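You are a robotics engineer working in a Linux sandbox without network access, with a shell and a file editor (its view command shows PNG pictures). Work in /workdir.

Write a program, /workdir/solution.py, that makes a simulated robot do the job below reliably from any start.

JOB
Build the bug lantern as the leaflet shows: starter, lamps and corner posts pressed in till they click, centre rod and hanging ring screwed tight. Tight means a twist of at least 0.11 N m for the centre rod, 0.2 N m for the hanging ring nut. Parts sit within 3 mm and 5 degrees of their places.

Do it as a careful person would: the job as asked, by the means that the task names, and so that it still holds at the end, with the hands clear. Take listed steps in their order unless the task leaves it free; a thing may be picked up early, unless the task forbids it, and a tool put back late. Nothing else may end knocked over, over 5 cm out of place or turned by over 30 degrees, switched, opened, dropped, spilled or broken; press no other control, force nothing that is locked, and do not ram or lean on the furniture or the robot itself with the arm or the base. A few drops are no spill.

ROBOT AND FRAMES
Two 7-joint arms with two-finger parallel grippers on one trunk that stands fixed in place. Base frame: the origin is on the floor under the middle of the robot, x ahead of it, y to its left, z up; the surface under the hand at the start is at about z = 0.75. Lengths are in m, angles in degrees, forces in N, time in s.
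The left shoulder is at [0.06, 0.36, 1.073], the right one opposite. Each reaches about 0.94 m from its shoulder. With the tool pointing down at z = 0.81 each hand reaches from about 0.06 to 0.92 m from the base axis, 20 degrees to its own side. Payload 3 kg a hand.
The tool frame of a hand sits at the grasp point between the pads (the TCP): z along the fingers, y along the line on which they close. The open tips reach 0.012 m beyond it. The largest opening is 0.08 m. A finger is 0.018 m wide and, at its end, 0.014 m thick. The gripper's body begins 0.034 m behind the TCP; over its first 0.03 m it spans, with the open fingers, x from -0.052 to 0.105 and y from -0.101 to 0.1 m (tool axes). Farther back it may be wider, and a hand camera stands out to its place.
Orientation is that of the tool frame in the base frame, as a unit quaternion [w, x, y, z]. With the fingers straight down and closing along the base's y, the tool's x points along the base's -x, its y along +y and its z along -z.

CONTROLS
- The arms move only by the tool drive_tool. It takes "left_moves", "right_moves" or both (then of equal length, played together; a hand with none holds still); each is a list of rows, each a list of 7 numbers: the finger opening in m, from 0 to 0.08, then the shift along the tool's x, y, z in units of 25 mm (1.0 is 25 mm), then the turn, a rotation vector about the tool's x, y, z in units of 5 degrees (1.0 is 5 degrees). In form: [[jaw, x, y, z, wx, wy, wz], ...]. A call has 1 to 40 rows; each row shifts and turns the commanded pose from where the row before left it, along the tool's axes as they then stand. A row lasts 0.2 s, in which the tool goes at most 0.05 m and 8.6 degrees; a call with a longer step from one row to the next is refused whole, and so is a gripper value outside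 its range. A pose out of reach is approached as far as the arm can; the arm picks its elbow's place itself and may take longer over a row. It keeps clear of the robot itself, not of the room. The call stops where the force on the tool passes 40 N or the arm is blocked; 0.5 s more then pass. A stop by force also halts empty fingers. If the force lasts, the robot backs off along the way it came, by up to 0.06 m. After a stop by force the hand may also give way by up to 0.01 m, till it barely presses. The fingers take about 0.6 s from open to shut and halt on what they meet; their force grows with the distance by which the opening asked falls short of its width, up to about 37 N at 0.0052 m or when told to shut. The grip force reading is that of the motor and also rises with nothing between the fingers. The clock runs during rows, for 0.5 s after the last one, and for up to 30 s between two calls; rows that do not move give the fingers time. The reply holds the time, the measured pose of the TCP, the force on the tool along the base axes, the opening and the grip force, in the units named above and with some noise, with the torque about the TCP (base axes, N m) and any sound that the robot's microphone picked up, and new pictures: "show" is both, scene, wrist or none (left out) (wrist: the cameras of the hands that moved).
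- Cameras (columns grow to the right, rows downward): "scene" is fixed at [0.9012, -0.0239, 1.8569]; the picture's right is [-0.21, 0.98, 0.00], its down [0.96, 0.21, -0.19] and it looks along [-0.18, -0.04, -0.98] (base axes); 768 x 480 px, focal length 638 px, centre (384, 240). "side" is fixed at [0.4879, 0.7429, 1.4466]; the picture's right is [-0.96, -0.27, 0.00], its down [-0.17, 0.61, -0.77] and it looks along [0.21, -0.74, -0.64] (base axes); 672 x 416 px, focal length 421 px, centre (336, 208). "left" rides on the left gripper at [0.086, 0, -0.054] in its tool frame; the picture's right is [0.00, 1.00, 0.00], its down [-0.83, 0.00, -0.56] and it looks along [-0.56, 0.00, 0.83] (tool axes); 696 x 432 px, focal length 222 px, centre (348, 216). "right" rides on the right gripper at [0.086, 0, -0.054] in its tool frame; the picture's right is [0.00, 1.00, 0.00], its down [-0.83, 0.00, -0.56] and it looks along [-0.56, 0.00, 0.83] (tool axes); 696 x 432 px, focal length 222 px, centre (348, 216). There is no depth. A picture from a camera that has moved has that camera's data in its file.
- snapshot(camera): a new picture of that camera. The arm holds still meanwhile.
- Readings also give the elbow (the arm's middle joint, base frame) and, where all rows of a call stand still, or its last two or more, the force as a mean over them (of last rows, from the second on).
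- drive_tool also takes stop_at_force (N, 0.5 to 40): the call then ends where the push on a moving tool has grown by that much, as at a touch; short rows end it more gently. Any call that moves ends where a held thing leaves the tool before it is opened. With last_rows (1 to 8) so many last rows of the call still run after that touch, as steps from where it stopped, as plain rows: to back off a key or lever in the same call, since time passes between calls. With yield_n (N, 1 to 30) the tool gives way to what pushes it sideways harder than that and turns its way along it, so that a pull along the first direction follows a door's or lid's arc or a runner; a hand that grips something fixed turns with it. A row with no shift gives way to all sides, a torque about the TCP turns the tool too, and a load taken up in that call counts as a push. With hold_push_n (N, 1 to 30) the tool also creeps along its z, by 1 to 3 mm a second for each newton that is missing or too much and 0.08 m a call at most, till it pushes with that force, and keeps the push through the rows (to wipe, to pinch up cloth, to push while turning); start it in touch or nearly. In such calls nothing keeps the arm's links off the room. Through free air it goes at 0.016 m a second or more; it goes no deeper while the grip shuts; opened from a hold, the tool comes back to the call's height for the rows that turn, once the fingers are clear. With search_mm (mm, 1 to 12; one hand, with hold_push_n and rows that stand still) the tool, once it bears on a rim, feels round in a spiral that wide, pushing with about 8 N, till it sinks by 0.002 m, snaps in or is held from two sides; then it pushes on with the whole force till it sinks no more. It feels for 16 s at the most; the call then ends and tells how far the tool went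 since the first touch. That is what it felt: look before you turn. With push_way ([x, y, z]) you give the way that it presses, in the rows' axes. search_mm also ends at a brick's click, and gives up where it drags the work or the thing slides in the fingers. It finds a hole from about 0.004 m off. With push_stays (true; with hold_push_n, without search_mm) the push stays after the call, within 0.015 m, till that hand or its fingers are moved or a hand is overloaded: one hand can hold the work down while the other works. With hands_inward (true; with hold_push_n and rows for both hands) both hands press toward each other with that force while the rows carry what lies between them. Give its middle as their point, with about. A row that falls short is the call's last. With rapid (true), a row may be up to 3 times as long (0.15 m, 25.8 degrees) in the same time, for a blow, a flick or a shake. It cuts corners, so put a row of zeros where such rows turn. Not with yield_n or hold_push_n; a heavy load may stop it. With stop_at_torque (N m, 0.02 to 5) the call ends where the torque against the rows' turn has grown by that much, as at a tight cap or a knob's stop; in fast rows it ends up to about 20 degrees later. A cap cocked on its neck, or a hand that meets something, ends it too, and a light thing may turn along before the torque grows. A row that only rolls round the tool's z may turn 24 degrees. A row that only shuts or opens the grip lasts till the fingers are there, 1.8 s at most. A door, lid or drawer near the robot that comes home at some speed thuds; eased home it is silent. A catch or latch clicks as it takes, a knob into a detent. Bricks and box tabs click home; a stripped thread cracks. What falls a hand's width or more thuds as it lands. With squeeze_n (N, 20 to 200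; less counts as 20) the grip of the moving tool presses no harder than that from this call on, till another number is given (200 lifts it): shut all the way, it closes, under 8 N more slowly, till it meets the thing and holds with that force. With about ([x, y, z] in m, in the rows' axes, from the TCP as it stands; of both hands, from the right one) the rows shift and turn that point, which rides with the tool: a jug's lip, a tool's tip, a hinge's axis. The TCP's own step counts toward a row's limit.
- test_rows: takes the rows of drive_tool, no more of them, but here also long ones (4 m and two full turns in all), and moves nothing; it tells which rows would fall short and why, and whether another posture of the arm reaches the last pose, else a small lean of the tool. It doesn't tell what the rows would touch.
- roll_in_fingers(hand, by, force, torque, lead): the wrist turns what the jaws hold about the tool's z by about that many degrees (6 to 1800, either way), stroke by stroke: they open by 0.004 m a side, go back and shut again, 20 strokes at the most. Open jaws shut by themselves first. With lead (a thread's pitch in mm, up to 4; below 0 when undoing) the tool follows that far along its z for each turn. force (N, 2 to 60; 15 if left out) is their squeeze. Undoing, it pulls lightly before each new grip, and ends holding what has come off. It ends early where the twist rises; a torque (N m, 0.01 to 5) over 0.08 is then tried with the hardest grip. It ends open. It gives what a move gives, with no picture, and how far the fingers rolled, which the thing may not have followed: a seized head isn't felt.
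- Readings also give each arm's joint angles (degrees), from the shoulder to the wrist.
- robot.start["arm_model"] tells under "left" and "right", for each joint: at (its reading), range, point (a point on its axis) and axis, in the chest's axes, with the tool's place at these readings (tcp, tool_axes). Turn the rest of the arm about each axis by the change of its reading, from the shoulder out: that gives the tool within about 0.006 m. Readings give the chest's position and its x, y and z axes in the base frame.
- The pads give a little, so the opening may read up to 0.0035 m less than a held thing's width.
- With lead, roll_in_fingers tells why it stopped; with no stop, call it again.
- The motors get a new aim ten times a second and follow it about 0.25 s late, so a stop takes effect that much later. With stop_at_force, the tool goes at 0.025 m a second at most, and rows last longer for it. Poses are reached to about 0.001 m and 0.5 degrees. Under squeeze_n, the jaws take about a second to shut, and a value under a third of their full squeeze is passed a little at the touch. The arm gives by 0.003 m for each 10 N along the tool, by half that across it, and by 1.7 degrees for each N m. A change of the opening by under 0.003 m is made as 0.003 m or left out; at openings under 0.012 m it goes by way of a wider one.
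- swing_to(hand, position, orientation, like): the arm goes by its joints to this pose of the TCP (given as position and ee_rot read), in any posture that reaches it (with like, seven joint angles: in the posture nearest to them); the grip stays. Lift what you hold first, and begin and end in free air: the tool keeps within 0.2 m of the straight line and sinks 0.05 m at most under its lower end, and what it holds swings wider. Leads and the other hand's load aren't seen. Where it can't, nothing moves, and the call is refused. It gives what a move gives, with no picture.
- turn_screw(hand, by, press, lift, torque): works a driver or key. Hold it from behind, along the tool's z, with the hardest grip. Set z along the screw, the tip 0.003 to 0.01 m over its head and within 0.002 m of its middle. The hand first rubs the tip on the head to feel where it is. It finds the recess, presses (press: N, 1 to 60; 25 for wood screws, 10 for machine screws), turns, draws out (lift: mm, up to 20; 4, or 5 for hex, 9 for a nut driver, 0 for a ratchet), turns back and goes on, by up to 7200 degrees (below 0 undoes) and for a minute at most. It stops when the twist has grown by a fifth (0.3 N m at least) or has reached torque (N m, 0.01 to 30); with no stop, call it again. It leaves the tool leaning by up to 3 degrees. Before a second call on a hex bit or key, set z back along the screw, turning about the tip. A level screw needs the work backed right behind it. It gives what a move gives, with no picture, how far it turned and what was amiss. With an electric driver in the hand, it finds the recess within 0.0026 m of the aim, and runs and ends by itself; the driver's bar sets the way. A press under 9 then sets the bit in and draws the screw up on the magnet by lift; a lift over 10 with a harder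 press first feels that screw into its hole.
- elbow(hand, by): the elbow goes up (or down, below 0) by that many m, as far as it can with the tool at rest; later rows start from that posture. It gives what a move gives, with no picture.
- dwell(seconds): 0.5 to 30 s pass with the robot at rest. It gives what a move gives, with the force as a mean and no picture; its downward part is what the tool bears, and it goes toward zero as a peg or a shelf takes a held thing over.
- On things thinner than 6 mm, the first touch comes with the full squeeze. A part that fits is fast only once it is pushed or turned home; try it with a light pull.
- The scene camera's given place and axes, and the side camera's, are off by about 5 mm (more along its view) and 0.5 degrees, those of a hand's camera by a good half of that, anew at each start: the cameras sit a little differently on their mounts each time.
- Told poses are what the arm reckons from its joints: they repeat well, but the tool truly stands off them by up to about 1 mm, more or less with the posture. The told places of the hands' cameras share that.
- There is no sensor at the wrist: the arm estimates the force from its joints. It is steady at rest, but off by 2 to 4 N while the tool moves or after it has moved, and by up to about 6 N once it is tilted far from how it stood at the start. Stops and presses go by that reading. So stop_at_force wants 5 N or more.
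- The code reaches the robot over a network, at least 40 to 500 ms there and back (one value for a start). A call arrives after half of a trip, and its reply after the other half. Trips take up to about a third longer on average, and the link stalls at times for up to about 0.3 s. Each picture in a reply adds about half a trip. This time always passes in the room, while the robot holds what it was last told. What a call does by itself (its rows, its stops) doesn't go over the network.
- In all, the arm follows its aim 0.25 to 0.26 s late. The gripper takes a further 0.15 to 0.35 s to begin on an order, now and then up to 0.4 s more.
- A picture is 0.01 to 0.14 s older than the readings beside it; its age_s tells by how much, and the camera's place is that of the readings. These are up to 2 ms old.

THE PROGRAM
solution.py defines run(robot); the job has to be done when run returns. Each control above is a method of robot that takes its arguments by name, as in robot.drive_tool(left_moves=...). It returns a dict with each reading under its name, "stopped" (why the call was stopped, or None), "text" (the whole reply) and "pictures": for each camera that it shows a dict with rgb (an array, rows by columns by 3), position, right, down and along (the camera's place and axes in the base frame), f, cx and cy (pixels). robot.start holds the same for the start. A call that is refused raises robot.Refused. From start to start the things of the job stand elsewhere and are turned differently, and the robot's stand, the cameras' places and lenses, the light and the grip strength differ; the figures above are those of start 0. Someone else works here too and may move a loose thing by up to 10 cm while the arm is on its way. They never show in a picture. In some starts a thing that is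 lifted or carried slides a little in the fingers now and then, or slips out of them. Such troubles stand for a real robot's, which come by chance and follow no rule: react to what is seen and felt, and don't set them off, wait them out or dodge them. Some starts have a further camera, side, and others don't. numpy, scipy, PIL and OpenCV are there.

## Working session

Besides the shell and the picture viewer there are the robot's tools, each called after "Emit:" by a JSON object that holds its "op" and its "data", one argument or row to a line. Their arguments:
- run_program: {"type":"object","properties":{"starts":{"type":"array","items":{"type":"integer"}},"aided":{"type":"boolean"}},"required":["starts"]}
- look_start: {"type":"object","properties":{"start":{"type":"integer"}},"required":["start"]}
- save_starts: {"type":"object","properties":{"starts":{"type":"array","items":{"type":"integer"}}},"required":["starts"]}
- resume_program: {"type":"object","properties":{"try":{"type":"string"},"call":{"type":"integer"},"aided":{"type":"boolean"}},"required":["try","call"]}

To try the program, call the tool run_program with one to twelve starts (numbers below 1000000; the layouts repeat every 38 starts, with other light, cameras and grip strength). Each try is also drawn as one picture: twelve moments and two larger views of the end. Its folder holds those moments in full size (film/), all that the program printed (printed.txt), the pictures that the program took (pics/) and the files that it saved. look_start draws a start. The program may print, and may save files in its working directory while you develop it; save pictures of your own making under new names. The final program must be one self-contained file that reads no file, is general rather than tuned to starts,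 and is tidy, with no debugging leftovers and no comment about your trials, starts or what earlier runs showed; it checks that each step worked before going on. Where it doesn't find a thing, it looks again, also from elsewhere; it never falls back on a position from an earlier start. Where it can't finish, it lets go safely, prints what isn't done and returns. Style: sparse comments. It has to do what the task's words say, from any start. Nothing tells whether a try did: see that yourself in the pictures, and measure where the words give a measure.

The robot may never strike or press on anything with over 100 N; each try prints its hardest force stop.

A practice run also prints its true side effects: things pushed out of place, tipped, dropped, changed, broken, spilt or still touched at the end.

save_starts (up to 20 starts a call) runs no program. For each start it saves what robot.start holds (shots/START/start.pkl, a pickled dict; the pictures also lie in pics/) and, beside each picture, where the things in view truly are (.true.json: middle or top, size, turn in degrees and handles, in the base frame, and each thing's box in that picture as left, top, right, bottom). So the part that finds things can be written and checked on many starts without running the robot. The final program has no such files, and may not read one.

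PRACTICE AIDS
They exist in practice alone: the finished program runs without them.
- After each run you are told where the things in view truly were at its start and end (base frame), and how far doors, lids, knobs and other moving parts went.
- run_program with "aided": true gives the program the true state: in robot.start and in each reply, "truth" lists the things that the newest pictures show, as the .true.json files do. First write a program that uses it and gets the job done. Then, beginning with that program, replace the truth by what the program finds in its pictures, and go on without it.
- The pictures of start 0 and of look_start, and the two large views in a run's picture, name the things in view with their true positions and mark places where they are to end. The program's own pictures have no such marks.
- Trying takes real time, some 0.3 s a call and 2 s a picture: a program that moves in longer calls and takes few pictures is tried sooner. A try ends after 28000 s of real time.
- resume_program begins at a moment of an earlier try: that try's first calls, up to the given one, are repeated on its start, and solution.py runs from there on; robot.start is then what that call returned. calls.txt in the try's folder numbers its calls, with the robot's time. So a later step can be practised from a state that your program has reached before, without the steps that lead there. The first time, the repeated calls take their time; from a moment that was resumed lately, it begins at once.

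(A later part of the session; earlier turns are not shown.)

```bash
cd /workdir; cat src/a_geom.py src/b_shapes.py
```

```text
"""Builds the bug lantern in the leaflet's order. Lengths are in mm, angles in degrees."""
import contextlib
import functools
import itertools
from dataclasses import dataclass, replace

import cv2
import numpy as np
from scipy.optimize import least_squares
from scipy.spatial import ConvexHull, cKDTree
from scipy.spatial.transform import Rotation

X, Y, Z = np.eye(3)
TABLE = 750.0
RNG = np.random.default_rng(1)


# ---------------------------------------------------------------- geometry

def unit(v):
    return v / (np.linalg.norm(v, axis=-1, keepdims=True) + 1e-12)


def shift(*p):
    T = np.eye(4)
    T[:3, 3] = np.hstack(p)
    return T


def turn(axis, angle=1.0):
    T = np.eye(4)
    T[:3, :3] = Rotation.from_rotvec(np.multiply(axis, angle), degrees=True).as_matrix()
    return T


def frame(p, x, y, z):
    T = shift(p)
    T[:3, :3] = np.column_stack([x, y, z])
    return T


def inv(T):
    return frame(-T[:3, :3].T @ T[:3, 3], *T[:3, :3])


def apply(T, points):
    return np.asarray(points, float) @ T[:3, :3].T + T[:3, 3]


def twist(d):
    return shift(d[:3]) @ turn(d[3:])


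def untwist(T):
    return np.r_[T[:3, 3], Rotation.from_matrix(T[:3, :3]).as_rotvec(degrees=True)]


def apart(A, B):
    d = untwist(inv(A) @ B)
    return np.linalg.norm(d[:3]), np.linalg.norm(d[3:])


def above(T, height):
    return shift(0, 0, height) @ T


def spun(T, point, axis, angle):
    return shift(point) @ turn(axis, angle) @ shift(-np.asarray(point)) @ T


def angle_between(a, b):
    return np.degrees(np.arccos(np.clip(np.sum(a * b, -1), -1, 1)))


def yaw_of(T):
    return np.degrees(np.arctan2(T[1, 0], T[0, 0]))


def wrap(angle, period=360):
    return (angle + period / 2) % period - period / 2


def box(x0, x1, y0, y1, z0, z1):
    return np.array(list(itertools.product((x0, x1), (y0, y1), (z0, z1))), float)


def disc(r, z, sides=16):
    a = np.arange(sides) * 2 * np.pi / sides
    r = r * 2 / (1 + np.cos(np.pi / sides))
    return np.column_stack([r * np.cos(a), r * np.sin(a), np.full(sides, float(z))])


def drum(r, z0, z1):
    return np.vstack([disc(r, z0), disc(r, z1)])


def rounded(w, d, r, z):
    a = np.radians([0, 30, 60, 90])
    arc = np.column_stack([w - r + r * np.cos(a), d - r + r * np.sin(a), np.full(4, float(z))])
    return np.vstack([arc, arc[::-1] * [-1, 1, 1], arc * [-1, -1, 1], arc[::-1] * [1, -1, 1]])


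def oblong(w, d, z):
    return np.array([[w, d, z], [-w, d, z], [-w, -d, z], [w, -d, z]], float)


def walls(*outlines):
    """The convex pieces of a closed wall whose cross-section runs through the given outlines."""
    rings = np.array(outlines)
    return [np.vstack([rings[:, i - 1], rings[:, i]]) for i in range(rings.shape[1])]


def chamfered(wall, z0, z1):
    return (0, z0), (0, z1), (0.25 * wall, z1), (wall, z1 - wall), (wall, z0)


def socket(w, d, wall, z0, z1):
    return walls(*[oblong(w - inset, d - inset, z) for inset, z in chamfered(wall, z0, z1)])


def sleeve(r, wall, z0, z1):
    return walls(*[disc(r - inset, z, 12) for inset, z in chamfered(wall, z0, z1)])


def paint(colour, solids, T=np.eye(4)):
    return [(apply(T, s), colour) for s in solids]


GREEN, CREAM, BLACK, GREY, WOOD, VIOLET, BRASS, STEEL, RED, WHITE, PAD = range(11)
COLOURS = np.array([(40, 68, 40), (195, 175, 145), (32, 30, 30), (155, 140, 122), (160, 112, 68), (120, 88, 145),
                    (185, 125, 35), (135, 122, 105), (160, 35, 30), (175, 165, 150), (55, 48, 48)], float)


class Shape:
    """A union of coloured convex solids, with points sampled along its edges and over its skin."""

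    def __init__(self, solids, pitch=2.0):
        self.solids, self.pitch = solids, pitch
        planes, edges, skin = [], [], []
        for points, _ in solids:
            hull = ConvexHull(points)
            faces = np.unique(np.round(hull.equations, 3) + 0.0, axis=0)
            planes.append(faces)
            for i, corners in enumerate(hull.simplices):
                for k, j in enumerate(hull.neighbors[i]):
                    n1, n2 = hull.equations[i, :3], hull.equations[j, :3]
                    if j > i and n1 @ n2 < 0.995:
                        a, b = points[np.delete(corners, k)]
                        n = max(1, round(np.linalg.norm(b - a) / pitch))
                        along = a + np.outer((np.arange(n) + 0.5) / n, b - a)
                        edges.append(np.hstack([along, np.tile(np.r_[unit(b - a), n1, n2], (n, 1))]))
            low, high = points.min(0), points.max(0)
            lattice = np.stack(np.meshgrid(*[np.linspace(a, b, int((b - a) / 7) + 2) for a, b in zip(low, high)]), -1)
            lattice = lattice.reshape(-1, 3)
            height = lattice @ faces[:, :3].T + faces[:, 3]
            lattice -= height.max(1, keepdims=True) * faces[height.argmax(1), :3]
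            on = (abs(height.max(1)) < 4) & ((lattice @ faces[:, :3].T + faces[:, 3]).max(1) < 0.2)
            skin += [points, lattice[on]]
        most = max(map(len, planes))
        self.planes = np.array([np.resize(p, (most, 4)) for p in planes], np.float32)
        self.colours = np.array([c for _, c in solids])
        self.low = np.array([p.min(0) for p, _ in solids], np.float32)
        self.high = np.array([p.max(0) for p, _ in solids], np.float32)
        edges = np.vstack(edges)
        self.edges = edges[RNG.permutation(len(edges))].reshape(-1, 4, 3)
        skin = np.vstack(skin + [edges[:, :3]])
        self.skin = skin[np.unique(np.round(skin / 4), axis=0, return_index=True)[1]]
        self.middle = (self.low.min(0) + self.high.max(0)).astype(float) / 2
        self.radius = np.linalg.norm(self.skin - self.middle, axis=1).max()

    def cast(self, origin, rays):
        """For the rays that hit: their indices, distances, colours and the normals there."""
        origin, rays = origin.astype(np.float32), rays.astype(np.float32)
        to = self.middle - origin
        near = np.flatnonzero((rays @ to) ** 2 > to @ to - self.radius ** 2 - 1)
        slope = 1 / (rays[near] + 1e-9)
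        enter, leave = np.zeros((1, 1), np.float32), np.full((1, 1), 1e5, np.float32)
        for k in range(3):
            a, b = (np.outer(slope[:, k], bound[:, k] - origin[k]) for bound in (self.low, self.high))
            enter, leave = np.maximum(enter, np.minimum(a, b)), np.minimum(leave, np.maximum(a, b))
        r, s = np.nonzero(enter <= leave)
        r = near[r]
        rate = np.einsum('nkj,nj->nk', self.planes[s, :, :3], rays[r]) + 1e-9
        t = -(self.planes[:, :, :3] @ origin + self.planes[:, :, 3])[s] / rate
        face = np.where(rate < 0, t, -1e9).argmax(1)
        enter = t[np.arange(len(r)), face]
        hit = np.flatnonzero((enter < np.where(rate > 0, t, 1e9).min(1)) & (enter > 0))
        hit = hit[np.argsort(enter[hit])]
        hit = hit[np.unique(r[hit], return_index=True)[1]]
        return r[hit], enter[hit], self.colours[s[hit]], self.planes[s[hit], face[hit], :3]


def joined(bodies):
    return Shape([(apply(T, s), c) for shape, T in bodies for s, c in shape.solids], bodies[0][0].pitch)


def cast(origin, rays, bodies):
    """Distance, colour, normal and body index of what each ray meets first; bodies are (shape, pose) pairs."""
    depth = np.where(rays[:, 2] < -0.05, (TABLE - 0.5 - origin[2]) / np.minimum(rays[:, 2], -0.05), 1e4)
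    colour, normal, owner = np.full(len(rays), WOOD), np.tile(Z, (len(rays), 1)), np.full(len(rays), -1)
    for k, (shape, T) in enumerate(bodies):
        i, t, c, n = shape.cast(apply(inv(T), origin), rays @ T[:3, :3])
        first = (t < depth[i]) | (owner[i] < 0)
        i = i[first]
        depth[i], colour[i], normal[i], owner[i] = t[first], c[first], n[first] @ T[:3, :3].T, k
    return depth, colour, normal, owner


# ---------------------------------------------------------------- the hand and the kit

def finger_shape():
    def slab(x, *section):
        return np.array([(s * x, y, z) for y, z in section for s in (-1, 1)])

    body = [slab(8.75, (9.55, 10), (14.5, 10), (14.6, -5.5), (9.55, -5.5)),
            slab(9.4, (8.1, -5.5), (15.3, -5.5), (26.2, -21.8), (17.1, -21.8)),
            slab(9.4, (12.5, -24), (26.2, -21.8), (26.2, -34), (11, -34))]
    return paint(PAD, [slab(8.75, (0, 10), (9.55, 10), (9.55, -5.2), (0, -5.2))]) + paint(WHITE, body)


def finger_pair(gap):
    """Both fingers, with only those edges that stand out clearly in the hand's own camera."""
    shape = Shape([((s + [0, gap / 2, 0]) * [1, side, 1], c) for s, c in finger_shape() for side in (1, -1)], 1.0)
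    y, z, lengthwise = abs(shape.edges[:, 0, 1]) - gap / 2, shape.edges[:, 0, 2], abs(shape.edges[:, 1, 1]) < 0.9
    shape.edges = shape.edges[(y > 2.5) & ((z > -19) | ((y > 20) & (z > -30) & lengthwise))]
    return shape


FINGERS = [Shape([(s * [1, side, 1], c) for s, c in finger_shape()], 3.0) for side in (1, -1)]
HAND_BOXES = [(-20, 20, -103, 103, -48, -34), (-26, 26, -104, 104, -104, -48), (-53, -26, -17, 17, -82, -44),
              (74, 114, -15, 15, -84, -46), (26, 56, -8, 8, -100, -76), (56, 80, -8, 8, -90, -66),
              (-45, 45, -45, 45, -260, -94), (-75, -20, -80, -20, -150, -104)]
FINGER_BOXES = [(-9, 9, 0, 14.6, -5.5, 11), (-9.5, 9.5, 8, 20.5, -14, -5.5), (-9.5, 9.5, 11, 26.2, -34, -14)]
LINK = 62.0
PALM = Shape(paint(WHITE, [box(-15, 15, -100, 100, -60, -34)]), 20.0)
BODY = Shape(paint(WHITE, [box(*b) for b in HAND_BOXES]), 6.0)


def finger_bodies(tool, gap):
    return [(FINGERS[0], tool @ shift(0, gap / 2, 0)), (FINGERS[1], tool @ shift(0, -gap / 2, 0))]


FLOOR = 30.0
QUARTERS = [turn(Z, a) for a in (0, 90, 180, 270)]
HALVES = QUARTERS[::2]
ROUND = [turn(Z, a) for a in range(0, 360, 30)]


def base_solids():
    slab = [rounded(78.5, 78.5, 1, 0), rounded(81.5, 81.5, 4, 3), rounded(81.5, 81.5, 4, 28.5),
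            rounded(80, 80, 2.5, FLOOR)]
    solids = paint(GREEN, [np.vstack(slab)])
    for T in QUARTERS:
        solids += paint(GREEN, socket(13.3, 13.3, 3, FLOOR, 44), T @ shift(66, 66, 0))
        solids += paint(GREEN, [box(62.2, 70, -52.7, 52.7, FLOOR, 43.7)], T)
    for T in HALVES:
        solids += paint(BLACK, socket(48.5, 5, 3, FLOOR, 42), T @ shift(0, 28.5, 0))
        solids += paint(CREAM, socket(12.5, 19.5, 3.1, FLOOR, 43), T @ shift(34, 0, 0))
    return solids + paint(CREAM, sleeve(13.4, 2.8, FLOOR, 41), shift(0, -48, 0)) + paint(STEEL, [drum(3.1, FLOOR, 41)])


def tray_solids():
    rim = walls(rounded(125.5, 165.5, 13, 0), rounded(125.5, 165.5, 13, 11.5), rounded(123.5, 163.5, 11, 11.5),
                rounded(123.5, 163.5, 11, 0))
    return paint(GREY, [np.vstack([rounded(123.5, 163.5, 11, 0), rounded(123.5, 163.5, 11, 4)])] + rim)


def plate_solids(colour, w, h, bars, bar):
    rails = [box(-w, w, -1.5, 1.5, 0, 13.5), box(-w, w, -1.5, 1.5, h - 13.5, h)]
    rails += [box(x, x + 8, -1.5, 1.5, 13.5, h - 13.5) for x in (-w, w - 8)]
    places = np.linspace(8 - w, w - 8, bars + 2)[1:-1]
    return paint(colour, rails + [box(x - bar, x + bar, -1.2, 1.2, 13.5, h - 13.5) for x in places])


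def lamp_solids():
    tube = np.vstack([disc(6.25, 24, 12), disc(6.25, 99, 12), disc(4.7, 103, 12), disc(2, 105, 12)])
    return paint(CREAM, [box(-8.8, 8.8, -16, 16, 0, 24)]) + paint(VIOLET, [tube + [0, 7.2, 0], tube - [0, 7.2, 0]])


def ring_solids():
    hoop = walls(*[disc(13.6 + 2.2 * np.cos(a), 2.2 * np.sin(a), 14) for a in np.arange(10) * np.pi / 5])
    return paint(BRASS, [drum(12, 0, 16.5)]) + paint(BRASS, hoop, shift(0, 0, 31) @ turn(Y, 90))


def roof_solids():
    boss = walls(disc(13.8, 17), disc(13.8, 36), disc(3.6, 36), disc(3.6, 17))
    return paint(GREEN, [np.vstack([oblong(84, 84, 0), oblong(84, 84, 8.3), oblong(12, 12, 22)])] + boss)


RACK_SLOTS = {'wire grid': [shift(-42, y, 4) for y in (-126, -76)],
              'corner post': [shift(85, y, 4) for y in (-120, -40, 40, 120)],
              'guard panel': [shift(-42, y, 4) for y in (-22, 28, 78, 128)]}
ROD_SLOT = shift(95, -45, 4)


def rack_solids():
    sizes = {'wire grid': (48, 4.6), 'corner post': (13.2, 13.2), 'guard panel': (63, 4.6)}
    return tray_solids() + [s for name, slots in RACK_SLOTS.items() for T in slots
                            for s in paint(GREY, socket(*sizes[name], 2.6, 0, 16), T)]


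def holder_solids():
    lamps = [s for x in (30, 90) for s in paint(GREY, socket(12, 19.5, 3, 4, 12), shift(x, -110, 0))]
    return tray_solids() + lamps + paint(GREY, sleeve(11, 3, 0, 21), ROD_SLOT)


BASE = Shape(base_solids())
RACK = Shape(rack_solids(), 4.0)
TRAY = Shape(holder_solids(), 3.0)
LEAFLET = Shape(paint(CREAM, [box(0, 2, -210, 210, 0, 297)], turn(Y, 29)), 4.0)
ROD = Shape(paint(STEEL, [drum(7, 0, 89), drum(9.2, 89, 114.5), drum(2.5, 114.5, 160)]))
STARTER = Shape(paint(CREAM, [drum(10.4, 0, 20.3), drum(10.4, 27.3, 34)]) + paint(RED, [drum(10.4, 20.3, 27.3)]), 1.0)
LAMP = Shape(lamp_solids(), 1.5)
GRID = Shape(plate_solids(STEEL, 45, 100, 0, 0), 1.5)
POST = Shape(paint(BLACK, [box(-5.1, 5.1, -5.1, 5.1, 0, 120)] + [apply(T, box(2.6, 10, 2.6, 10, 0, 120)) for T in QUARTERS]))
PANEL = Shape(plate_solids(GREEN, 60, 104, 8, 1.5))
ROOF = Shape(roof_solids())
RING = Shape(ring_solids(), 1.0)


def resting(shape, *turns):
    """The poses in which the shape rests on the origin after each of these turns."""
    poses = [T @ shift(-shape.middle) for T in turns]
    return [shift(0, 0, -apply(T, shape.skin)[:, 2].min()) @ T for T in poses]


@dataclass(eq=False)
class Spot:
    """A place to grip a part: its x and z, the width there and the ways the jaws may lie round the part's axis.
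    It is amid if the part runs on evenly to both sides."""
    x: float
    z: float
    width: float
    spins: list
    cost: float = 0.0
    amid: bool = False


@dataclass(eq=False)
class Kind:
    """turns leave it looking the same; seats are in the base's frame; depth is how far it goes in and lean how far
    the hand may lean while fitting it; from a tilt of `rights` it drops back on its foot; quality is the share of
    its edges that a clear picture shows; swivel is how far it may be turned on the table."""
    name: str
    shape: Shape
    turns: list
    rests: list
    spots: list = ()
    seats: list = ()
    depth: float = 0.0
    fastening: str = 'loose'
    lean: float = 40.0
    rights: float = 0.0
    quality: float = 0.6
    swivel: float = 180.0


UP, FLAT, ON_EDGE = np.eye(4), turn(Y, 90), turn(X, 90)
FLIP = shift(0, 0, 120) @ turn(X, 180)
CROSSWISE, LENGTHWISE = QUARTERS[1::2], [turn(X, 90), turn(X, -90)]
KINDS = {k.name: k for k in [
    Kind('base', BASE, [UP], [UP], [Spot(x, 45, 67, HALVES) for x in (28, -28)]),
    Kind('rack', RACK, [UP], [UP], swivel=30),
    Kind('tray', TRAY, [UP], [UP], swivel=30),
    Kind('leaflet', LEAFLET, [UP], [UP], swivel=30),
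    Kind('centre rod', ROD, ROUND, resting(ROD, UP, turn(Y, 88.6)),
         [Spot(0, 134, 5, ROUND), Spot(0, 102, 18.4, ROUND, 2), Spot(0, 70, 14, ROUND, 1, True)],
         [shift(0, 0, 36)], 5, 'screw', 64),
    Kind('starter', STARTER, ROUND, resting(STARTER, UP, FLAT),
         [Spot(0, 27, 20.8, ROUND), Spot(0, 31, 20.8, ROUND, 0.7), Spot(0, 17, 34, LENGTHWISE, 4)],
         [shift(0, -48, FLOOR)], 11, 'press', 40, 16),
    Kind('lamp', LAMP, HALVES, resting(LAMP, UP, turn(Y, 92), turn(X, 91.6)),
         [Spot(0, 12, 32, HALVES), Spot(0, 12, 17.6, CROSSWISE, 0.3)]
         + [Spot(0, z, 27, HALVES, 0, z == 61) for z in (42, 61, 76, 91)]
         + [Spot(0, z, 12.5, CROSSWISE, 0.3, z == 61) for z in (61, 88)],
         [T @ shift(34, 0, FLOOR) for T in HALVES], 13, 'press'),
    Kind('wire grid', GRID, HALVES, resting(GRID, UP, ON_EDGE),
         [Spot(x, z, 3, HALVES, abs(x) / 40 + (z - 96) / 6)
          for x in (0, 8, -8, 16, -16, 24, -24, 34, -34, 42, -42) for z in (96, 101)],
         [T @ shift(0, 28.5, FLOOR) for T in HALVES], 12, lean=55),
    Kind('corner post', POST, QUARTERS + [T @ FLIP for T in QUARTERS], resting(POST, UP, FLAT),
         [Spot(0, z, 20, QUARTERS) for z in (104, 16)] + [Spot(0, 60, 20, QUARTERS, 1, True)],
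         [T @ shift(66, 66, FLOOR) for T in QUARTERS], 15, 'press'),
    Kind('guard panel', PANEL, HALVES, resting(PANEL, UP, ON_EDGE),
         [Spot(x, 100, 3, HALVES, abs(x) / 40) for x in (0, 18, -18, 28, -28, 37, -37)],
         [T @ shift(0, 66, 44) for T in QUARTERS], 106, lean=55),
    Kind('roof', ROOF, QUARTERS, [UP], [Spot(0, 36, 27.6, ROUND)], [shift(0, 0, 144)], 46, quality=0.75),
    Kind('hanging ring', RING, HALVES, resting(RING, UP, *[FLAT @ turn(Z, a) for a in (0, 35, 90, -35)]),
         [Spot(0, 45, 4.4, CROSSWISE), Spot(0, 11, 24, ROUND), Spot(0, 23.4, 46.8, LENGTHWISE, 4)],
         [shift(0, 0, 186) @ T for T in ROUND[:6]], 4, 'screw', 25, 23),
]}
```

```bash
cd /workdir; cat src/c_vision.py
```

```text
# ---------------------------------------------------------------- vision

MOUNT = frame([86.3, 0, -54.1], Y, unit(np.array([-0.8267, 0, -0.5627])), unit(np.array([-0.5627, 0, 0.8267])))
CREDIT, GOOD, SURE = 0.55, 0.78, 0.95

# Brightness, redness and blueness of each material against the table's wood (logarithms), with their spreads.
TINTS = {GREEN: (-0.6, -0.62, 0.12, 0.4, 0.12, 0.17), BLACK: (-1.2, -0.22, 0.33, 0.3, 0.1, 0.15),
         GREY: (0.1, -0.19, 0.29, 0.33, 0.06, 0.1), WOOD: (0.0, -0.01, 0.03, 0.35, 0.06, 0.11),
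         VIOLET: (0.0, -0.08, 0.82, 0.35, 0.09, 0.17), BRASS: (-0.1, 0.0, -0.6, 0.45, 0.12, 0.24),
         RED: (-0.6, 0.5, 0.22, 0.4, 0.2, 0.18)}
TINT_OF = np.array([list(TINTS).index({CREAM: GREY, STEEL: GREY, WHITE: GREY, PAD: BLACK}.get(c, c)) for c in range(11)])


class Camera:
    def __init__(self):
        self.mount, self.wood = MOUNT, None


class View:
    """One picture. For a hand's camera it also knows the tool's pose and how far the fingers stood apart."""

    def __init__(self, picture, source, gap=None):
        self.source, self.gap, self.f = source, gap, picture['f']
        self.centre = np.array([picture['cx'], picture['cy']]) - 0.5
        self.image = cv2.GaussianBlur(picture['rgb'].astype(np.float32), (0, 0), 0.6)
        self.size = np.array(self.image.shape[1::-1])
        axes = Rotation.from_matrix(np.column_stack([picture[k] for k in ('right', 'down', 'along')])).as_matrix()
        self.tool = frame(1000 * np.array(picture['position']), *axes.T) @ inv(MOUNT)
        self.blockers = [] if gap is None else [(PALM, self.tool)] + finger_bodies(self.tool, gap)
        if source.wood is None:
            pixels = self.project(np.column_stack([RNG.uniform([600, -500], [900, 500], (4000, 2)), np.full(4000, TABLE)]))
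            colours = np.log(sample(self.image, pixels[self.shows(pixels)][None])[0] + 8)
            order = np.argsort(colours[:, 2] - colours[:, 0])
            source.wood = np.median(colours[order[:len(order) // 3]], axis=0)

    @property
    def camera(self):
        return self.tool @ self.source.mount

    def tints(self):
        """For each pixel, how likely it shows each material, in per cent."""
        r, g, b = np.moveaxis(np.log(self.image + 8) - self.source.wood, 2, 0).astype(np.float32)
        traits = (r + g + b) / 3, r - g, b - g
        odds = np.array([(1 + sum(((traits[k] - t[k]) / t[k + 3]) ** 2 for k in range(3)) / 6) ** -4.5 for t in TINTS.values()])
        return (100 * odds / (odds.sum(0) + 1e-3)).astype(np.uint8)

    def open_area(self, bodies):
        """For each pixel, whether it sees down to the table or a tray past the hands and these bodies."""
        pixels = np.stack(np.meshgrid(*[np.arange(1.5, n, 4) for n in self.size]), -1)
        rays = self.rays(pixels.reshape(-1, 2))
        depth, _, _, owner = cast(self.camera[:3, 3], rays, self.blockers + bodies)
        free = (owner < 0) | (self.camera[2, 3] + depth * rays[:, 2] < TABLE + 12)
        return cv2.resize(cv2.erode(free.reshape(pixels.shape[:2]).astype(np.float32), np.ones((2, 2))), tuple(self.size))

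    def project(self, points):
        p = apply(inv(self.camera), points)
        return self.centre + self.f * p[..., :2] / np.maximum(p[..., 2:], 1.0)

    def rays(self, pixels):
        return unit(np.insert((pixels - self.centre) / self.f, 2, 1.0, axis=-1)) @ self.camera[:3, :3].T

    def shows(self, pixels, margin=2):
        return ((pixels > margin) & (pixels < self.size - 1 - margin)).all(-1)


def sample(image, pixels, mode=cv2.INTER_LINEAR):
    p = pixels.astype(np.float32)
    return cv2.remap(image, p[..., 0], p[..., 1], mode, borderMode=cv2.BORDER_REPLICATE)


def across(view, points, tangents):
    pixels = view.project(points)
    step = view.project(points + 0.5 * tangents) - pixels
    return pixels, unit(step)[:, ::-1] * [1, -1], 2 * np.linalg.norm(step, axis=1)


def outline(view, shape, T, others, most=450):
    """The shape's edge points that should show in the view, with the colour step across each and a weight."""
    origin = view.camera[:3, 3]
    edges = shape.edges
    sight = edges[:, 0] - apply(inv(T), origin)
    front = np.einsum('nkj,nj->nk', edges[:, 2:], sight) < 0
    sharp = np.einsum('nj,nj->n', edges[:, 2], edges[:, 3]) < 0.75
    edges = edges[(front[:, 0] != front[:, 1]) | (sharp & front[:, 0])]
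    points = apply(T, edges[:, 0])
    pixels, normals, scale = across(view, points, edges[:, 1] @ T[:3, :3].T)
    keep = np.flatnonzero(view.shows(pixels) & (RNG.random(len(edges)) < 1.2 * scale))[:4 * most]
    edges, points, pixels, normals = edges[keep], points[keep], pixels[keep], normals[keep]
    probes = np.vstack([pixels, pixels - 0.9 * normals, pixels + 0.9 * normals])
    found = cast(origin, view.rays(probes), [(shape, T)] + others)
    depth, colour, normal, owner = (a.reshape(3, len(edges), *a.shape[1:]) for a in found)
    distance = np.linalg.norm(points - origin, axis=1)
    seen = (depth[0] > distance - 1.2) & ((owner[1] == 0) | (owner[2] == 0))
    seen &= ~((owner[1:] != 0) & (depth[1:] < distance - 4)).any(0)
    step, mean = COLOURS[colour[2]] - COLOURS[colour[1]], COLOURS[colour[2]] + COLOURS[colour[1]]
    level = np.linalg.norm(mean, axis=1, keepdims=True)
    brighter = (step * mean).sum(1, keepdims=True) / level ** 2
    step = np.where(abs(brighter) > 0.25, step, step - brighter * mean)
    vague = (colour[1:] == STEEL).any(0) | ((colour[1:] == WHITE).any(0) & (abs(brighter[:, 0]) < 0.25))
    signed = (np.linalg.norm(step, axis=1) > 0.06 * level[:, 0]) & ~vague
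    step = unit(step) * np.where(abs(brighter) > 0.25, 1.0, 1.8) * signed[:, None]
    crease = (normal[1] * normal[2]).sum(1) < 0.8
    weight = np.where(signed, 1.0, np.where(colour[1] != colour[2], 0.7, 0.3 * crease)) * seen
    keep = np.flatnonzero(weight)[:most]
    return edges[keep, :2], step[keep], weight[keep]


def peaks(view, pixels, normals, steps, reach):
    """Offsets and strengths of the clearest edges on a line across each pixel."""
    offsets = np.arange(-2 * reach - 3, 2 * reach + 4) / 2
    profile = sample(view.image, pixels[:, None] + offsets[:, None] * normals[:, None], cv2.INTER_CUBIC)
    change = profile[:, 2:] - profile[:, :-2]
    signed = np.einsum('nmc,nc->nm', change, steps)
    slope = np.where(steps.any(1)[:, None], signed, np.linalg.norm(change, axis=2))
    a, b, c = slope[:, :-2], slope[:, 1:-1], slope[:, 2:]
    top = (b > a) & (b >= c) & (b > 0)
    place = offsets[2:-2] + top * 0.25 * (a - c) / np.minimum(a - 2 * b + c, -1e-6)
    relative = top * b / (np.linalg.norm(profile[:, 2:-2], axis=2) + 30)
    strength = relative ** 2 / (relative ** 2 + 0.035 ** 2)
    strength *= (0.55 + 0.45 * relative / (relative.max(1, keepdims=True) + 1e-6))
    best = np.argsort(-strength, axis=1)[:, :2 + reach // 2]
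    return np.take_along_axis(place, best, 1), np.take_along_axis(strength, best, 1)


def nearest(moves, places, strengths, blur):
    error = places - moves[..., None]
    match = strengths * np.exp(-0.5 * (error / blur) ** 2)
    k = match.argmax(-1)[..., None]
    return np.take_along_axis(error, k, -1)[..., 0], np.take_along_axis(match, k, -1)[..., 0]


def fit(shape, T, views, others, sigma, about=None, blocked=True):
    """Moves the shape onto the edges in the views. sigma says how far off it may be along and round the axes
    of the frame `about`. Returns the pose, the share of its edges that were found and the information matrix."""
    about = T @ shift(shape.middle) if about is None else about
    sigma = np.asarray(sigma, float)
    start, d, quality, information = inv(about) @ T, np.zeros(6), 0.0, np.zeros((6, 6))
    lines = None
    for stage in range(3):
        F = about @ twist(d * sigma)
        T = F @ start
        if stage < 2:
            lines = [(v, *outline(v, shape, T, others + (v.blockers if blocked else []), 600 // (len(views) + 1)))
                     for v in views]
            lines = [line for line in lines if len(line[1]) > 5]
        if not lines:
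            return T, 0.0, information
        rows = []
        for view, edges, steps, weight in lines:
            points = apply(T, edges[:, 0])
            pixels, normals, _ = across(view, points, edges[:, 1] @ T[:3, :3].T)
            moved = [points + 0.1 * a for a in about[:3, :3].T]
            moved += [points + np.radians(0.1) * np.cross(a, points - F[:3, 3]) for a in about[:3, :3].T]
            rows.append((view, pixels, normals, steps, 10 * ((view.project(np.array(moved)) - pixels) * normals).sum(2).T))
        raw = np.vstack([r[4] for r in rows])
        J, weight = raw * sigma, np.concatenate([line[3] for line in lines])
        spread = np.percentile(np.linalg.norm(J, axis=1), 85)
        reach = int(np.clip(2.5 * spread, 3, 24)) if stage == 0 else 3
        places, strengths = (np.vstack(a) for a in zip(*[peaks(*r[:4], reach) for r in rows]))
        weight = weight / weight.sum()
        tries, blurs = np.zeros((1, 6)), [1.2, 0.9, 0.7, 0.7, 0.7]
        if stage == 0:
            blur = np.clip(spread / 4, 1.0, 2.5)
            grid = np.arange(-reach, reach + 0.1, 0.5)
            table = nearest(np.tile(grid[:, None], len(J)), places, strengths, blur)[1]
            tries = RNG.normal(size=(2500, 6)) * RNG.uniform(0.4, 1.3, (2500, 1)) * (sigma > 0)
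            cells = np.clip(np.rint(2 * (tries @ J.T + reach)), 0, len(grid) - 1).astype(int)
            score = table[cells, np.arange(len(J))] @ weight - 0.004 * (tries ** 2).sum(1)
            tries = np.vstack([np.zeros(6), tries[np.argsort(-score)[:15]]])
            blurs = np.geomspace(blur, 0.8, 7)
        for blur in blurs:
            error, match = nearest(tries @ J.T, places, strengths, blur)
            w = 250 * match * weight
            H = np.einsum('kn,ni,nj->kij', w, J, J, optimize=True) + np.eye(6)
            tries = tries + np.linalg.solve(H, ((w * error) @ J - tries - d)[..., None])[..., 0]
        match = nearest(tries @ J.T, places, strengths, 0.8)[1]
        k = np.argmax(match @ weight - 0.004 * ((tries + d) ** 2).sum(1))
        d, quality = d + tries[k], match[k] @ weight
        information = raw.T @ (raw * (250 * match[k] * weight)[:, None])
    return about @ twist(d * sigma) @ start, quality, information


def colour_match(shape, T, views, others):
    """How well the pictures' colours agree with the shape where it should show."""
    points = apply(T, shape.skin[RNG.integers(len(shape.skin), size=300)] * 0.9 + 0.1 * shape.middle)
    tints, odds = [], []
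    for view in views:
        pixels = view.project(points)
        pixels = pixels[view.shows(pixels)]
        _, colour, _, owner = cast(view.camera[:3, 3], view.rays(pixels), [(shape, T)] + others + view.blockers)
        column, row = np.rint(pixels[owner == 0]).astype(int).T
        tints += list(TINT_OF[colour[owner == 0]])
        odds += list(view.tints[TINT_OF[colour[owner == 0]], row, column] / 100)
    tints, odds = np.array(tints), np.array(odds)
    return np.average(odds, weights=np.bincount(tints)[tints] ** -0.5) if len(odds) > 15 else 0.0


def marks(shape, T):
    """Points in the shape with their tints, and points round it, as rows of x, y, z, tint and weight."""
    low, high = apply(T, shape.skin).min(0), apply(T, shape.skin).max(0)
    aims = apply(T, shape.skin[RNG.integers(len(shape.skin), size=900)] * 0.93 + 0.07 * shape.middle)
    eye = (low + high) / 2 + [-170, 0, 300]
    rays = unit(aims - eye)
    depth, colour, _, owner = cast(eye, rays, [(shape, T)])
    points, tints = (eye + rays * depth[:, None])[owner == 0], TINT_OF[colour[owner == 0]]
    share = np.bincount(tints)[tints] ** -0.8 * np.where(tints == TINT_OF[GREY], 0.25, 1)
    pick = RNG.choice(len(points), 48, p=share / share.sum())
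    rows = np.column_stack([points[pick, :2], 5 * np.rint(points[pick, 2] / 5), tints[pick], np.full(48, 1 / 48)])
    flat = apply(T, shape.skin)[:, :2]
    rim = cv2.convexHull(flat.astype(np.float32))[:, 0].astype(float)
    rim = np.vstack([rim, rim[:1]])
    length = np.r_[0, np.cumsum(np.linalg.norm(np.diff(rim, axis=0), axis=1))]
    rim = np.column_stack([np.interp(np.linspace(0, length[-1], 24, endpoint=False), length, c) for c in rim.T])
    rim += 9 * unit(np.roll(rim, -1, 0) - np.roll(rim, 1, 0))[:, ::-1] * [1, -1]
    main = np.bincount(tints[pick]).argmax()
    return np.vstack([rows, np.column_stack([rim, np.full((24, 3), [10, main, -0.9 / 24])])])


def seeds(kind, views, region, others):
    """The poses on the table within the region (x0, x1, y0, y1) whose colours suit the kind best."""
    cell, pad = 2.5, int(kind.shape.radius / 2.5) + 8
    xs, ys = (np.arange(a - pad * cell, b + pad * cell, cell) for a, b in (region[:2], region[2:]))
    size = len(xs) - 2 * pad, len(ys) - 2 * pad
    marked = [marks(kind.shape, rest) for rest in kind.rests]
    wanted, areas = np.unique(np.vstack(marked)[:, 2:4], axis=0), [view.open_area(others) for view in views]
    charts, found = {}, []
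    for z in np.unique(wanted[:, 0]):
        tints = wanted[wanted[:, 0] == z, 1].astype(int)
        level, odds, weight = np.stack(np.broadcast_arrays(xs[:, None], ys, TABLE + 2 + z), -1), 0.02, 0.15
        for view, area in zip(views, areas):
            pixels = view.project(level)
            seen = view.shows(pixels) * sample(area, pixels)
            odds, weight = odds + seen / 100 * [sample(view.tints[tint], pixels) for tint in tints], weight + seen
        charts.update({(z, tint): cv2.GaussianBlur(chart / weight, (0, 0), 0.8) for tint, chart in zip(tints, odds)})
    for rest, rows in zip(kind.rests, marked):
        for yaw in np.arange(-kind.swivel, kind.swivel, 90 / int(kind.shape.radius / 10 + 3)):
            score = np.zeros(size, np.float32)
            cells = np.rint(apply(turn(Z, yaw), rows[:, :3])[:, :2] / cell).astype(int) + pad
            for (i, j), (_, _, z, tint, share) in zip(cells, rows):
                score += share * charts[z, tint][i:i + size[0], j:j + size[1]]
            tops = np.argwhere(score == cv2.dilate(score, np.ones((9, 9))))
            tops = tops[np.argsort(-score[tuple(tops.T)])[:4]]
            found += [(score[i, j], shift(xs[i + pad], ys[j + pad], TABLE + 2) @ turn(Z, yaw) @ rest) for i, j in tops]
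    found.sort(key=lambda f: -f[0])
    return [T for score, T in found if score > 0.5 * found[0][0]]


def alike(kind, A, B, distance, angle):
    if np.linalg.norm(apply(A, kind.shape.middle) - apply(B, kind.shape.middle)) > distance:
        return False
    return max(np.trace((A @ S)[:3, :3].T @ B[:3, :3]) for S in kind.turns) > 1 + 2 * np.cos(np.radians(angle))


def clearest(views, shape, T, others, count=3):
    """The views that show most of the shape."""
    points = apply(T, shape.skin[RNG.integers(len(shape.skin), size=60)] * 0.9 + 0.1 * shape.middle)

    def merit(view):
        pixels = view.project(points)
        depth, _, _, owner = cast(view.camera[:3, 3], view.rays(pixels), [(shape, T)] + others + view.blockers)
        return ((owner == 0) * view.shows(pixels) / depth).sum()

    return views if len(views) <= count else sorted(views, key=merit)[-count:]


def settle(kind, T, views, others, side, height=0.3, tilt=0.1):
    """Fits a resting thing that may be so far off sideways, in height and in tilt. Returns its pose and credit."""
    shape = kind.shape
    about, views = shift(apply(T, shape.middle)), clearest(views, shape, T, others)
    T, quality, _ = fit(shape, T, views, others, [side, side, height, tilt, tilt, 60 * side / shape.radius], about)
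    return T, quality / kind.quality * min(1.0, 0.25 + colour_match(shape, T, views, others))


def track(kind, T, views, others, sides=(1.5, 4, 9)):
    """Fits a resting thing near its pose, casting wider until it shows clearly."""
    best = T, 0.0
    for side in sides:
        found = settle(kind, T, views, others, side)
        if side > 2:
            found = settle(kind, found[0], views, others, 1.2)
        best = found if found[1] > best[1] + 0.04 else best
        if best[1] > SURE:
            break
    return best


def search(kind, views, region, others, taken=()):
    """The likeliest pose of a thing of this kind in the region, away from the poses already taken."""
    tried, best, radius = [], (None, 0.0), kind.shape.radius
    spacing = 8 + np.ptp(kind.shape.skin[:, :2], axis=0).min() / 2
    for T in seeds(kind, views, region, others):
        nearby = [S for S in tried if alike(kind, T, S, radius, 180)]
        if (len(nearby) > 5 or any(alike(kind, T, S, 8 + radius / 20, 20) for S in nearby)
                or any(alike(kind, T, S, spacing, 180) for S in taken)):
            continue
        tried.append(T)
        T, _ = settle(kind, T, views, others, 3 + radius / 35, 1.5, 60 / radius)
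        T, credit = settle(kind, T, views, others, 1.8, 1, 60 / radius)
        if credit > best[1] and not any(alike(kind, T, S, spacing, 180) for S in taken):
            best = T, credit
        if len(tried) >= (4 if best[1] > SURE + 0.15 else 8 if best[1] > GOOD else 20):
            break
    return best


def calibrate(views, base=None):
    """Finds how a hand's camera sits on its mount, from the fingers and, if it is known, the base in its pictures."""
    source, terms = views[0].source, []

    def term(view, T, information, about, doubt):
        spread = np.linalg.inv(information + 1e-3 * np.eye(6)) + np.diag(np.square(doubt))
        return view.tool, inv(view.camera) @ about, inv(T) @ about, np.linalg.cholesky(np.linalg.inv(spread)).T

    def misses(d):
        mount, moved = MOUNT @ twist(d[:6]), twist(np.r_[d[6:9], 0, 0, d[9]])
        rows = [W @ untwist(inv(tool @ mount @ seen) @ (base @ moved if on_base else tool) @ local)
                for on_base, (tool, seen, local, W) in terms]
        return np.concatenate(rows + [d[:6] / [3, 3, 3, 0.3, 0.3, 0.3], d[6:] / [9, 9, 0.7, 9]])

    for view in views:
        pair, T = finger_pair(view.gap), view.tool
        for sigma in ([3, 3, 3, 0.1, 0.1, 0.1], [1, 1, 1, 0.2, 0.2, 0.2]):
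            T, quality, information = fit(pair, T, [view], [], sigma, view.tool, blocked=False)
        if quality > 0.6:
            terms.append((False, term(view, T, information, T, [0.9, 0.3, 1.0, 0.08, 0.5, 0.08])))
        if base is not None:
            about = base @ shift(0, 0, 35)
            T, quality, information = fit(BASE, base, [view], [], [2, 2, 1, 0.25, 0.25, 0.7], about)
            if quality > 0.35:
                terms.append((True, term(view, T, information, T @ shift(0, 0, 35), [0.5, 0.5, 0.5, 0.1, 0.1, 0.1])))
    source.mount = MOUNT @ twist(least_squares(misses, np.zeros(10), loss='soft_l1').x[:6])
```

```bash
cd /workdir; cat src/d_hand.py
```

```text
# ---------------------------------------------------------------- arms and hands

class Setback(Exception):
    """A step did not go as planned."""


class Arm:
    """One arm's kinematics, for many postures at once."""

    def __init__(self, start, name):
        model = start['arm_model'][name]
        chest = frame(1000 * np.array(start['chest position']), *start['chest axes'])
        self.zero = np.array(model['at'], float)
        self.points = apply(chest, 1000 * np.array(model['point']))
        self.axes = unit(np.array(model['axis']) @ chest[:3, :3].T)
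        self.tool = chest @ frame(1000 * np.array(model['tcp']), *model['tool_axes'])
        self.low, self.high = (np.array(model['range']) + [9, -9]).T
        self.low[3] = 34

    def forward(self, joints):
        """The tool's pose, and a point and the direction of each joint's axis."""
        R, t, points, axes = np.tile(np.eye(3), (len(joints), 1, 1)), np.zeros((len(joints), 3)), [], []
        for p, a, angle in zip(self.points, self.axes, np.radians(joints - self.zero).T[:, :, None, None]):
            points.append(R @ p + t)
            axes.append(R @ a)
            K = np.cross(np.eye(3), a)
            R = R @ (np.eye(3) + np.sin(angle) * K + (1 - np.cos(angle)) * K @ K)
            t = points[-1] - R @ p
        T = np.tile(np.eye(4), (len(joints), 1, 1))
        T[:, :3, :3], T[:, :3, 3] = R, t
        return T @ self.tool, np.stack(points, 1), np.stack(axes, 1)

    def guess(self, goals):
        reach = goals[:, :3, 3] - 200 * goals[:, :3, 2] - self.points[0]
        joints = np.tile([0.0, 30, 0, 80, 0, 70, 0], (len(goals), 1))
        joints[:, 0] = np.degrees(np.arctan2(reach[:, 1], reach[:, 0])) * np.sign(self.axes[0, 2])
        T, _, axes = self.forward(joints)
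        rest = Rotation.from_matrix(goals[:, :3, :3] @ T[:, :3, :3].transpose(0, 2, 1)).as_quat()
        roll = 2 * np.degrees(np.arctan2((rest[:, :3] * axes[:, 6]).sum(1), rest[:, 3]))
        middle = (self.low[6] + self.high[6]) / 2
        joints[:, 6] = np.clip(middle + wrap(roll - middle), self.low[6], self.high[6])
        return joints

    def solve(self, goals, joints=None):
        """Joint angles for the goals, and by how much the tool then misses each."""
        joints = self.guess(goals) if joints is None else np.tile(joints, (len(goals), 1))
        for _ in range(30):
            T, points, axes = self.forward(joints)
            swing = Rotation.from_matrix(goals[:, :3, :3] @ T[:, :3, :3].transpose(0, 2, 1)).as_rotvec()
            error = np.hstack([goals[:, :3, 3] - T[:, :3, 3], 300 * swing])
            if abs(error).max() < 0.05:
                break
            J = np.concatenate([np.cross(axes, T[:, None, :3, 3] - points), 300 * axes], 2)
            for _ in range(2):
                step = np.degrees(J @ np.linalg.solve(J.transpose(0, 2, 1) @ J + 100 * np.eye(6), error[..., None]))[..., 0]
                J = J * ~((joints <= self.low) & (step < 0) | (joints >= self.high) & (step > 0))[..., None]
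            step /= np.maximum(1, abs(step).max(1, keepdims=True) / 15)
            joints = np.clip(joints + step, self.low, self.high)
        return joints, np.linalg.norm(error, axis=1)

    def knuckles(self, joints):
        """Middles of balls of radius LINK that cover the wrist and the forearm."""
        T, points, axes = self.forward(joints)
        wrist, back = points[:, 5], unit(points[:, 3] - points[:, 5])
        balls = [wrist + d * back + s * axes[:, 5] for d in (0, 90, 180, 280) for s in (-40, 40)]
        return np.stack(balls + [(wrist + T[:, :3, 3] - 207 * T[:, :3, 2]) / 2], 1)


class Hand:
    def __init__(self, robot, name):
        self.robot, self.name, self.side = robot, name, 1 if name == 'left' else -1
        self.arm, self.camera, self.jaw = Arm(robot.start, name), Camera(), 80.0
        self.part = self.grip = self.source = self.taken = None
        self.clicks = 0
        self.read(robot.start)

    def read(self, reply):
        w, x, y, z = reply[self.name + '_ee_rot']
        self.pose = frame(1000 * np.array(reply[self.name + '_position']), *Rotation.from_quat([x, y, z, w]).as_matrix().T)
        self.joints = np.array(reply[self.name + '_joint angles'])
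        self.gap = 1000 * reply[self.name + '_finger_gap']
        self.force = np.array(reply[self.name + '_wrist_force'])
        self.torque = np.array(reply[self.name + '_torque'])
        self.stopped = reply['stopped'] or ''
        self.clicks += 'snap' in str(reply.get('heard'))

    def rows(self, poses, stride=45.0):
        rows, here = [], self.pose
        for goal in poses:
            d = untwist(inv(here) @ goal)
            count = int(max(np.linalg.norm(d[:3]) / stride, np.linalg.norm(d[3:]) / 8.2)) + 1
            rows += [np.r_[d[:3] @ turn(d[3:], k / count)[:3, :3], d[3:]] / count for k in range(count)]
            here = goal
        return rows

    def scaled(self, rows):
        jaw = min(float(self.jaw), 80) / 1000
        return {self.name + '_moves': [[jaw, *(row / [25, 25, 25, 5, 5, 5]).tolist()] for row in rows]}

    def drive(self, rows, still=0, **options):
        """Plays the rows. Returns whether a stop that was asked for ended them."""
        rows = list(rows) + [np.zeros(6)] * still
        for first in range(0, len(rows), 40):
            self.read(self.robot.drive_tool(**self.scaled(rows[first:first + 40]), **options))
            if 'left the tool' in self.stopped or (self.stopped and not options):
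                raise Setback(f'the {self.name} hand {self.stopped}')
            if self.stopped:
                return True
        return False

    def move(self, *poses, stride=45.0, still=0, **options):
        return self.drive(self.rows(poses, stride), still, **options)

    def lift(self, height):
        self.move(above(self.pose, height), still=2)

    def roll(self, angle, **options):
        count = int(abs(angle) / 23) + 1
        return self.drive([np.r_[np.zeros(5), angle / count]] * count, **options)

    def lower(self, goal, beyond, slack, force=6):
        """Comes down to the goal or until something bears. Returns how far above the goal it ended."""
        for _ in range(4):
            before = self.pose[2, 3]
            stopped = self.move(above(goal, -beyond), stop_at_force=force)
            if not stopped or self.pose[2, 3] - goal[2, 3] < slack or before - self.pose[2, 3] < 1:
                break
        return self.pose[2, 3] - goal[2, 3]

    def feel(self):
        """Feels round for the opening that the held part stands over."""
        self.drive([], 6, hold_push_n=9, search_mm=5, push_way=(-self.pose[2, :3]).tolist())

    def press(self, clicks, idle):
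        """Pushes straight down, giving way sideways, until there has been a further click."""
        start, pushed = self.pose[:3, 3], np.zeros(3)
        while self.clicks == clicks and pushed[2] > -45:
            spare = 39 - np.linalg.norm(self.force)
            step = np.r_[np.clip(0.15 * (self.force - idle)[:2], -1, 1), -9 if spare < 2 else -min(3, spare / 2.5)]
            pushed += step
            if self.move(shift(step) @ self.pose, stop_at_force=40):
                return
        self.move(shift(self.pose[:3, 3] - start - pushed) @ self.pose)

    def tug(self):
        """Whether the held part stays where it is under a light pull."""
        self.drive([], 2)
        before = self.pose[2, 3]
        self.lift(4)
        rise = self.pose[2, 3] - before
        note('  tug', round(rise, 2))  # dev
        self.lift(-4)
        return rise < 2.5

    def swing(self, goal):
        x, y, z, w = Rotation.from_matrix(goal[:3, :3]).as_quat().tolist()
        like = self.arm.solve(goal[None])[0][0].tolist()
        self.read(self.robot.swing_to(hand=self.name, position=(goal[:3, 3] / 1000).tolist(), orientation=[w, x, y, z], like=like))
        self.drive([], 2)

    def falls_short(self, poses):
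        rows = self.rows(poses)
        return len(rows) <= 40 and 'short by' in self.robot.test_rows(**self.scaled(rows))['text']

    def open(self, width):
        self.jaw = width
        self.drive([], 1)

    def look(self):
        view = View(self.robot.snapshot(camera=self.name)['pictures'][self.name], self.camera, self.gap)
        self.pose = view.tool
        return view

    def bodies(self):
        return [(BODY, self.pose)] + finger_bodies(self.pose, self.gap)
```

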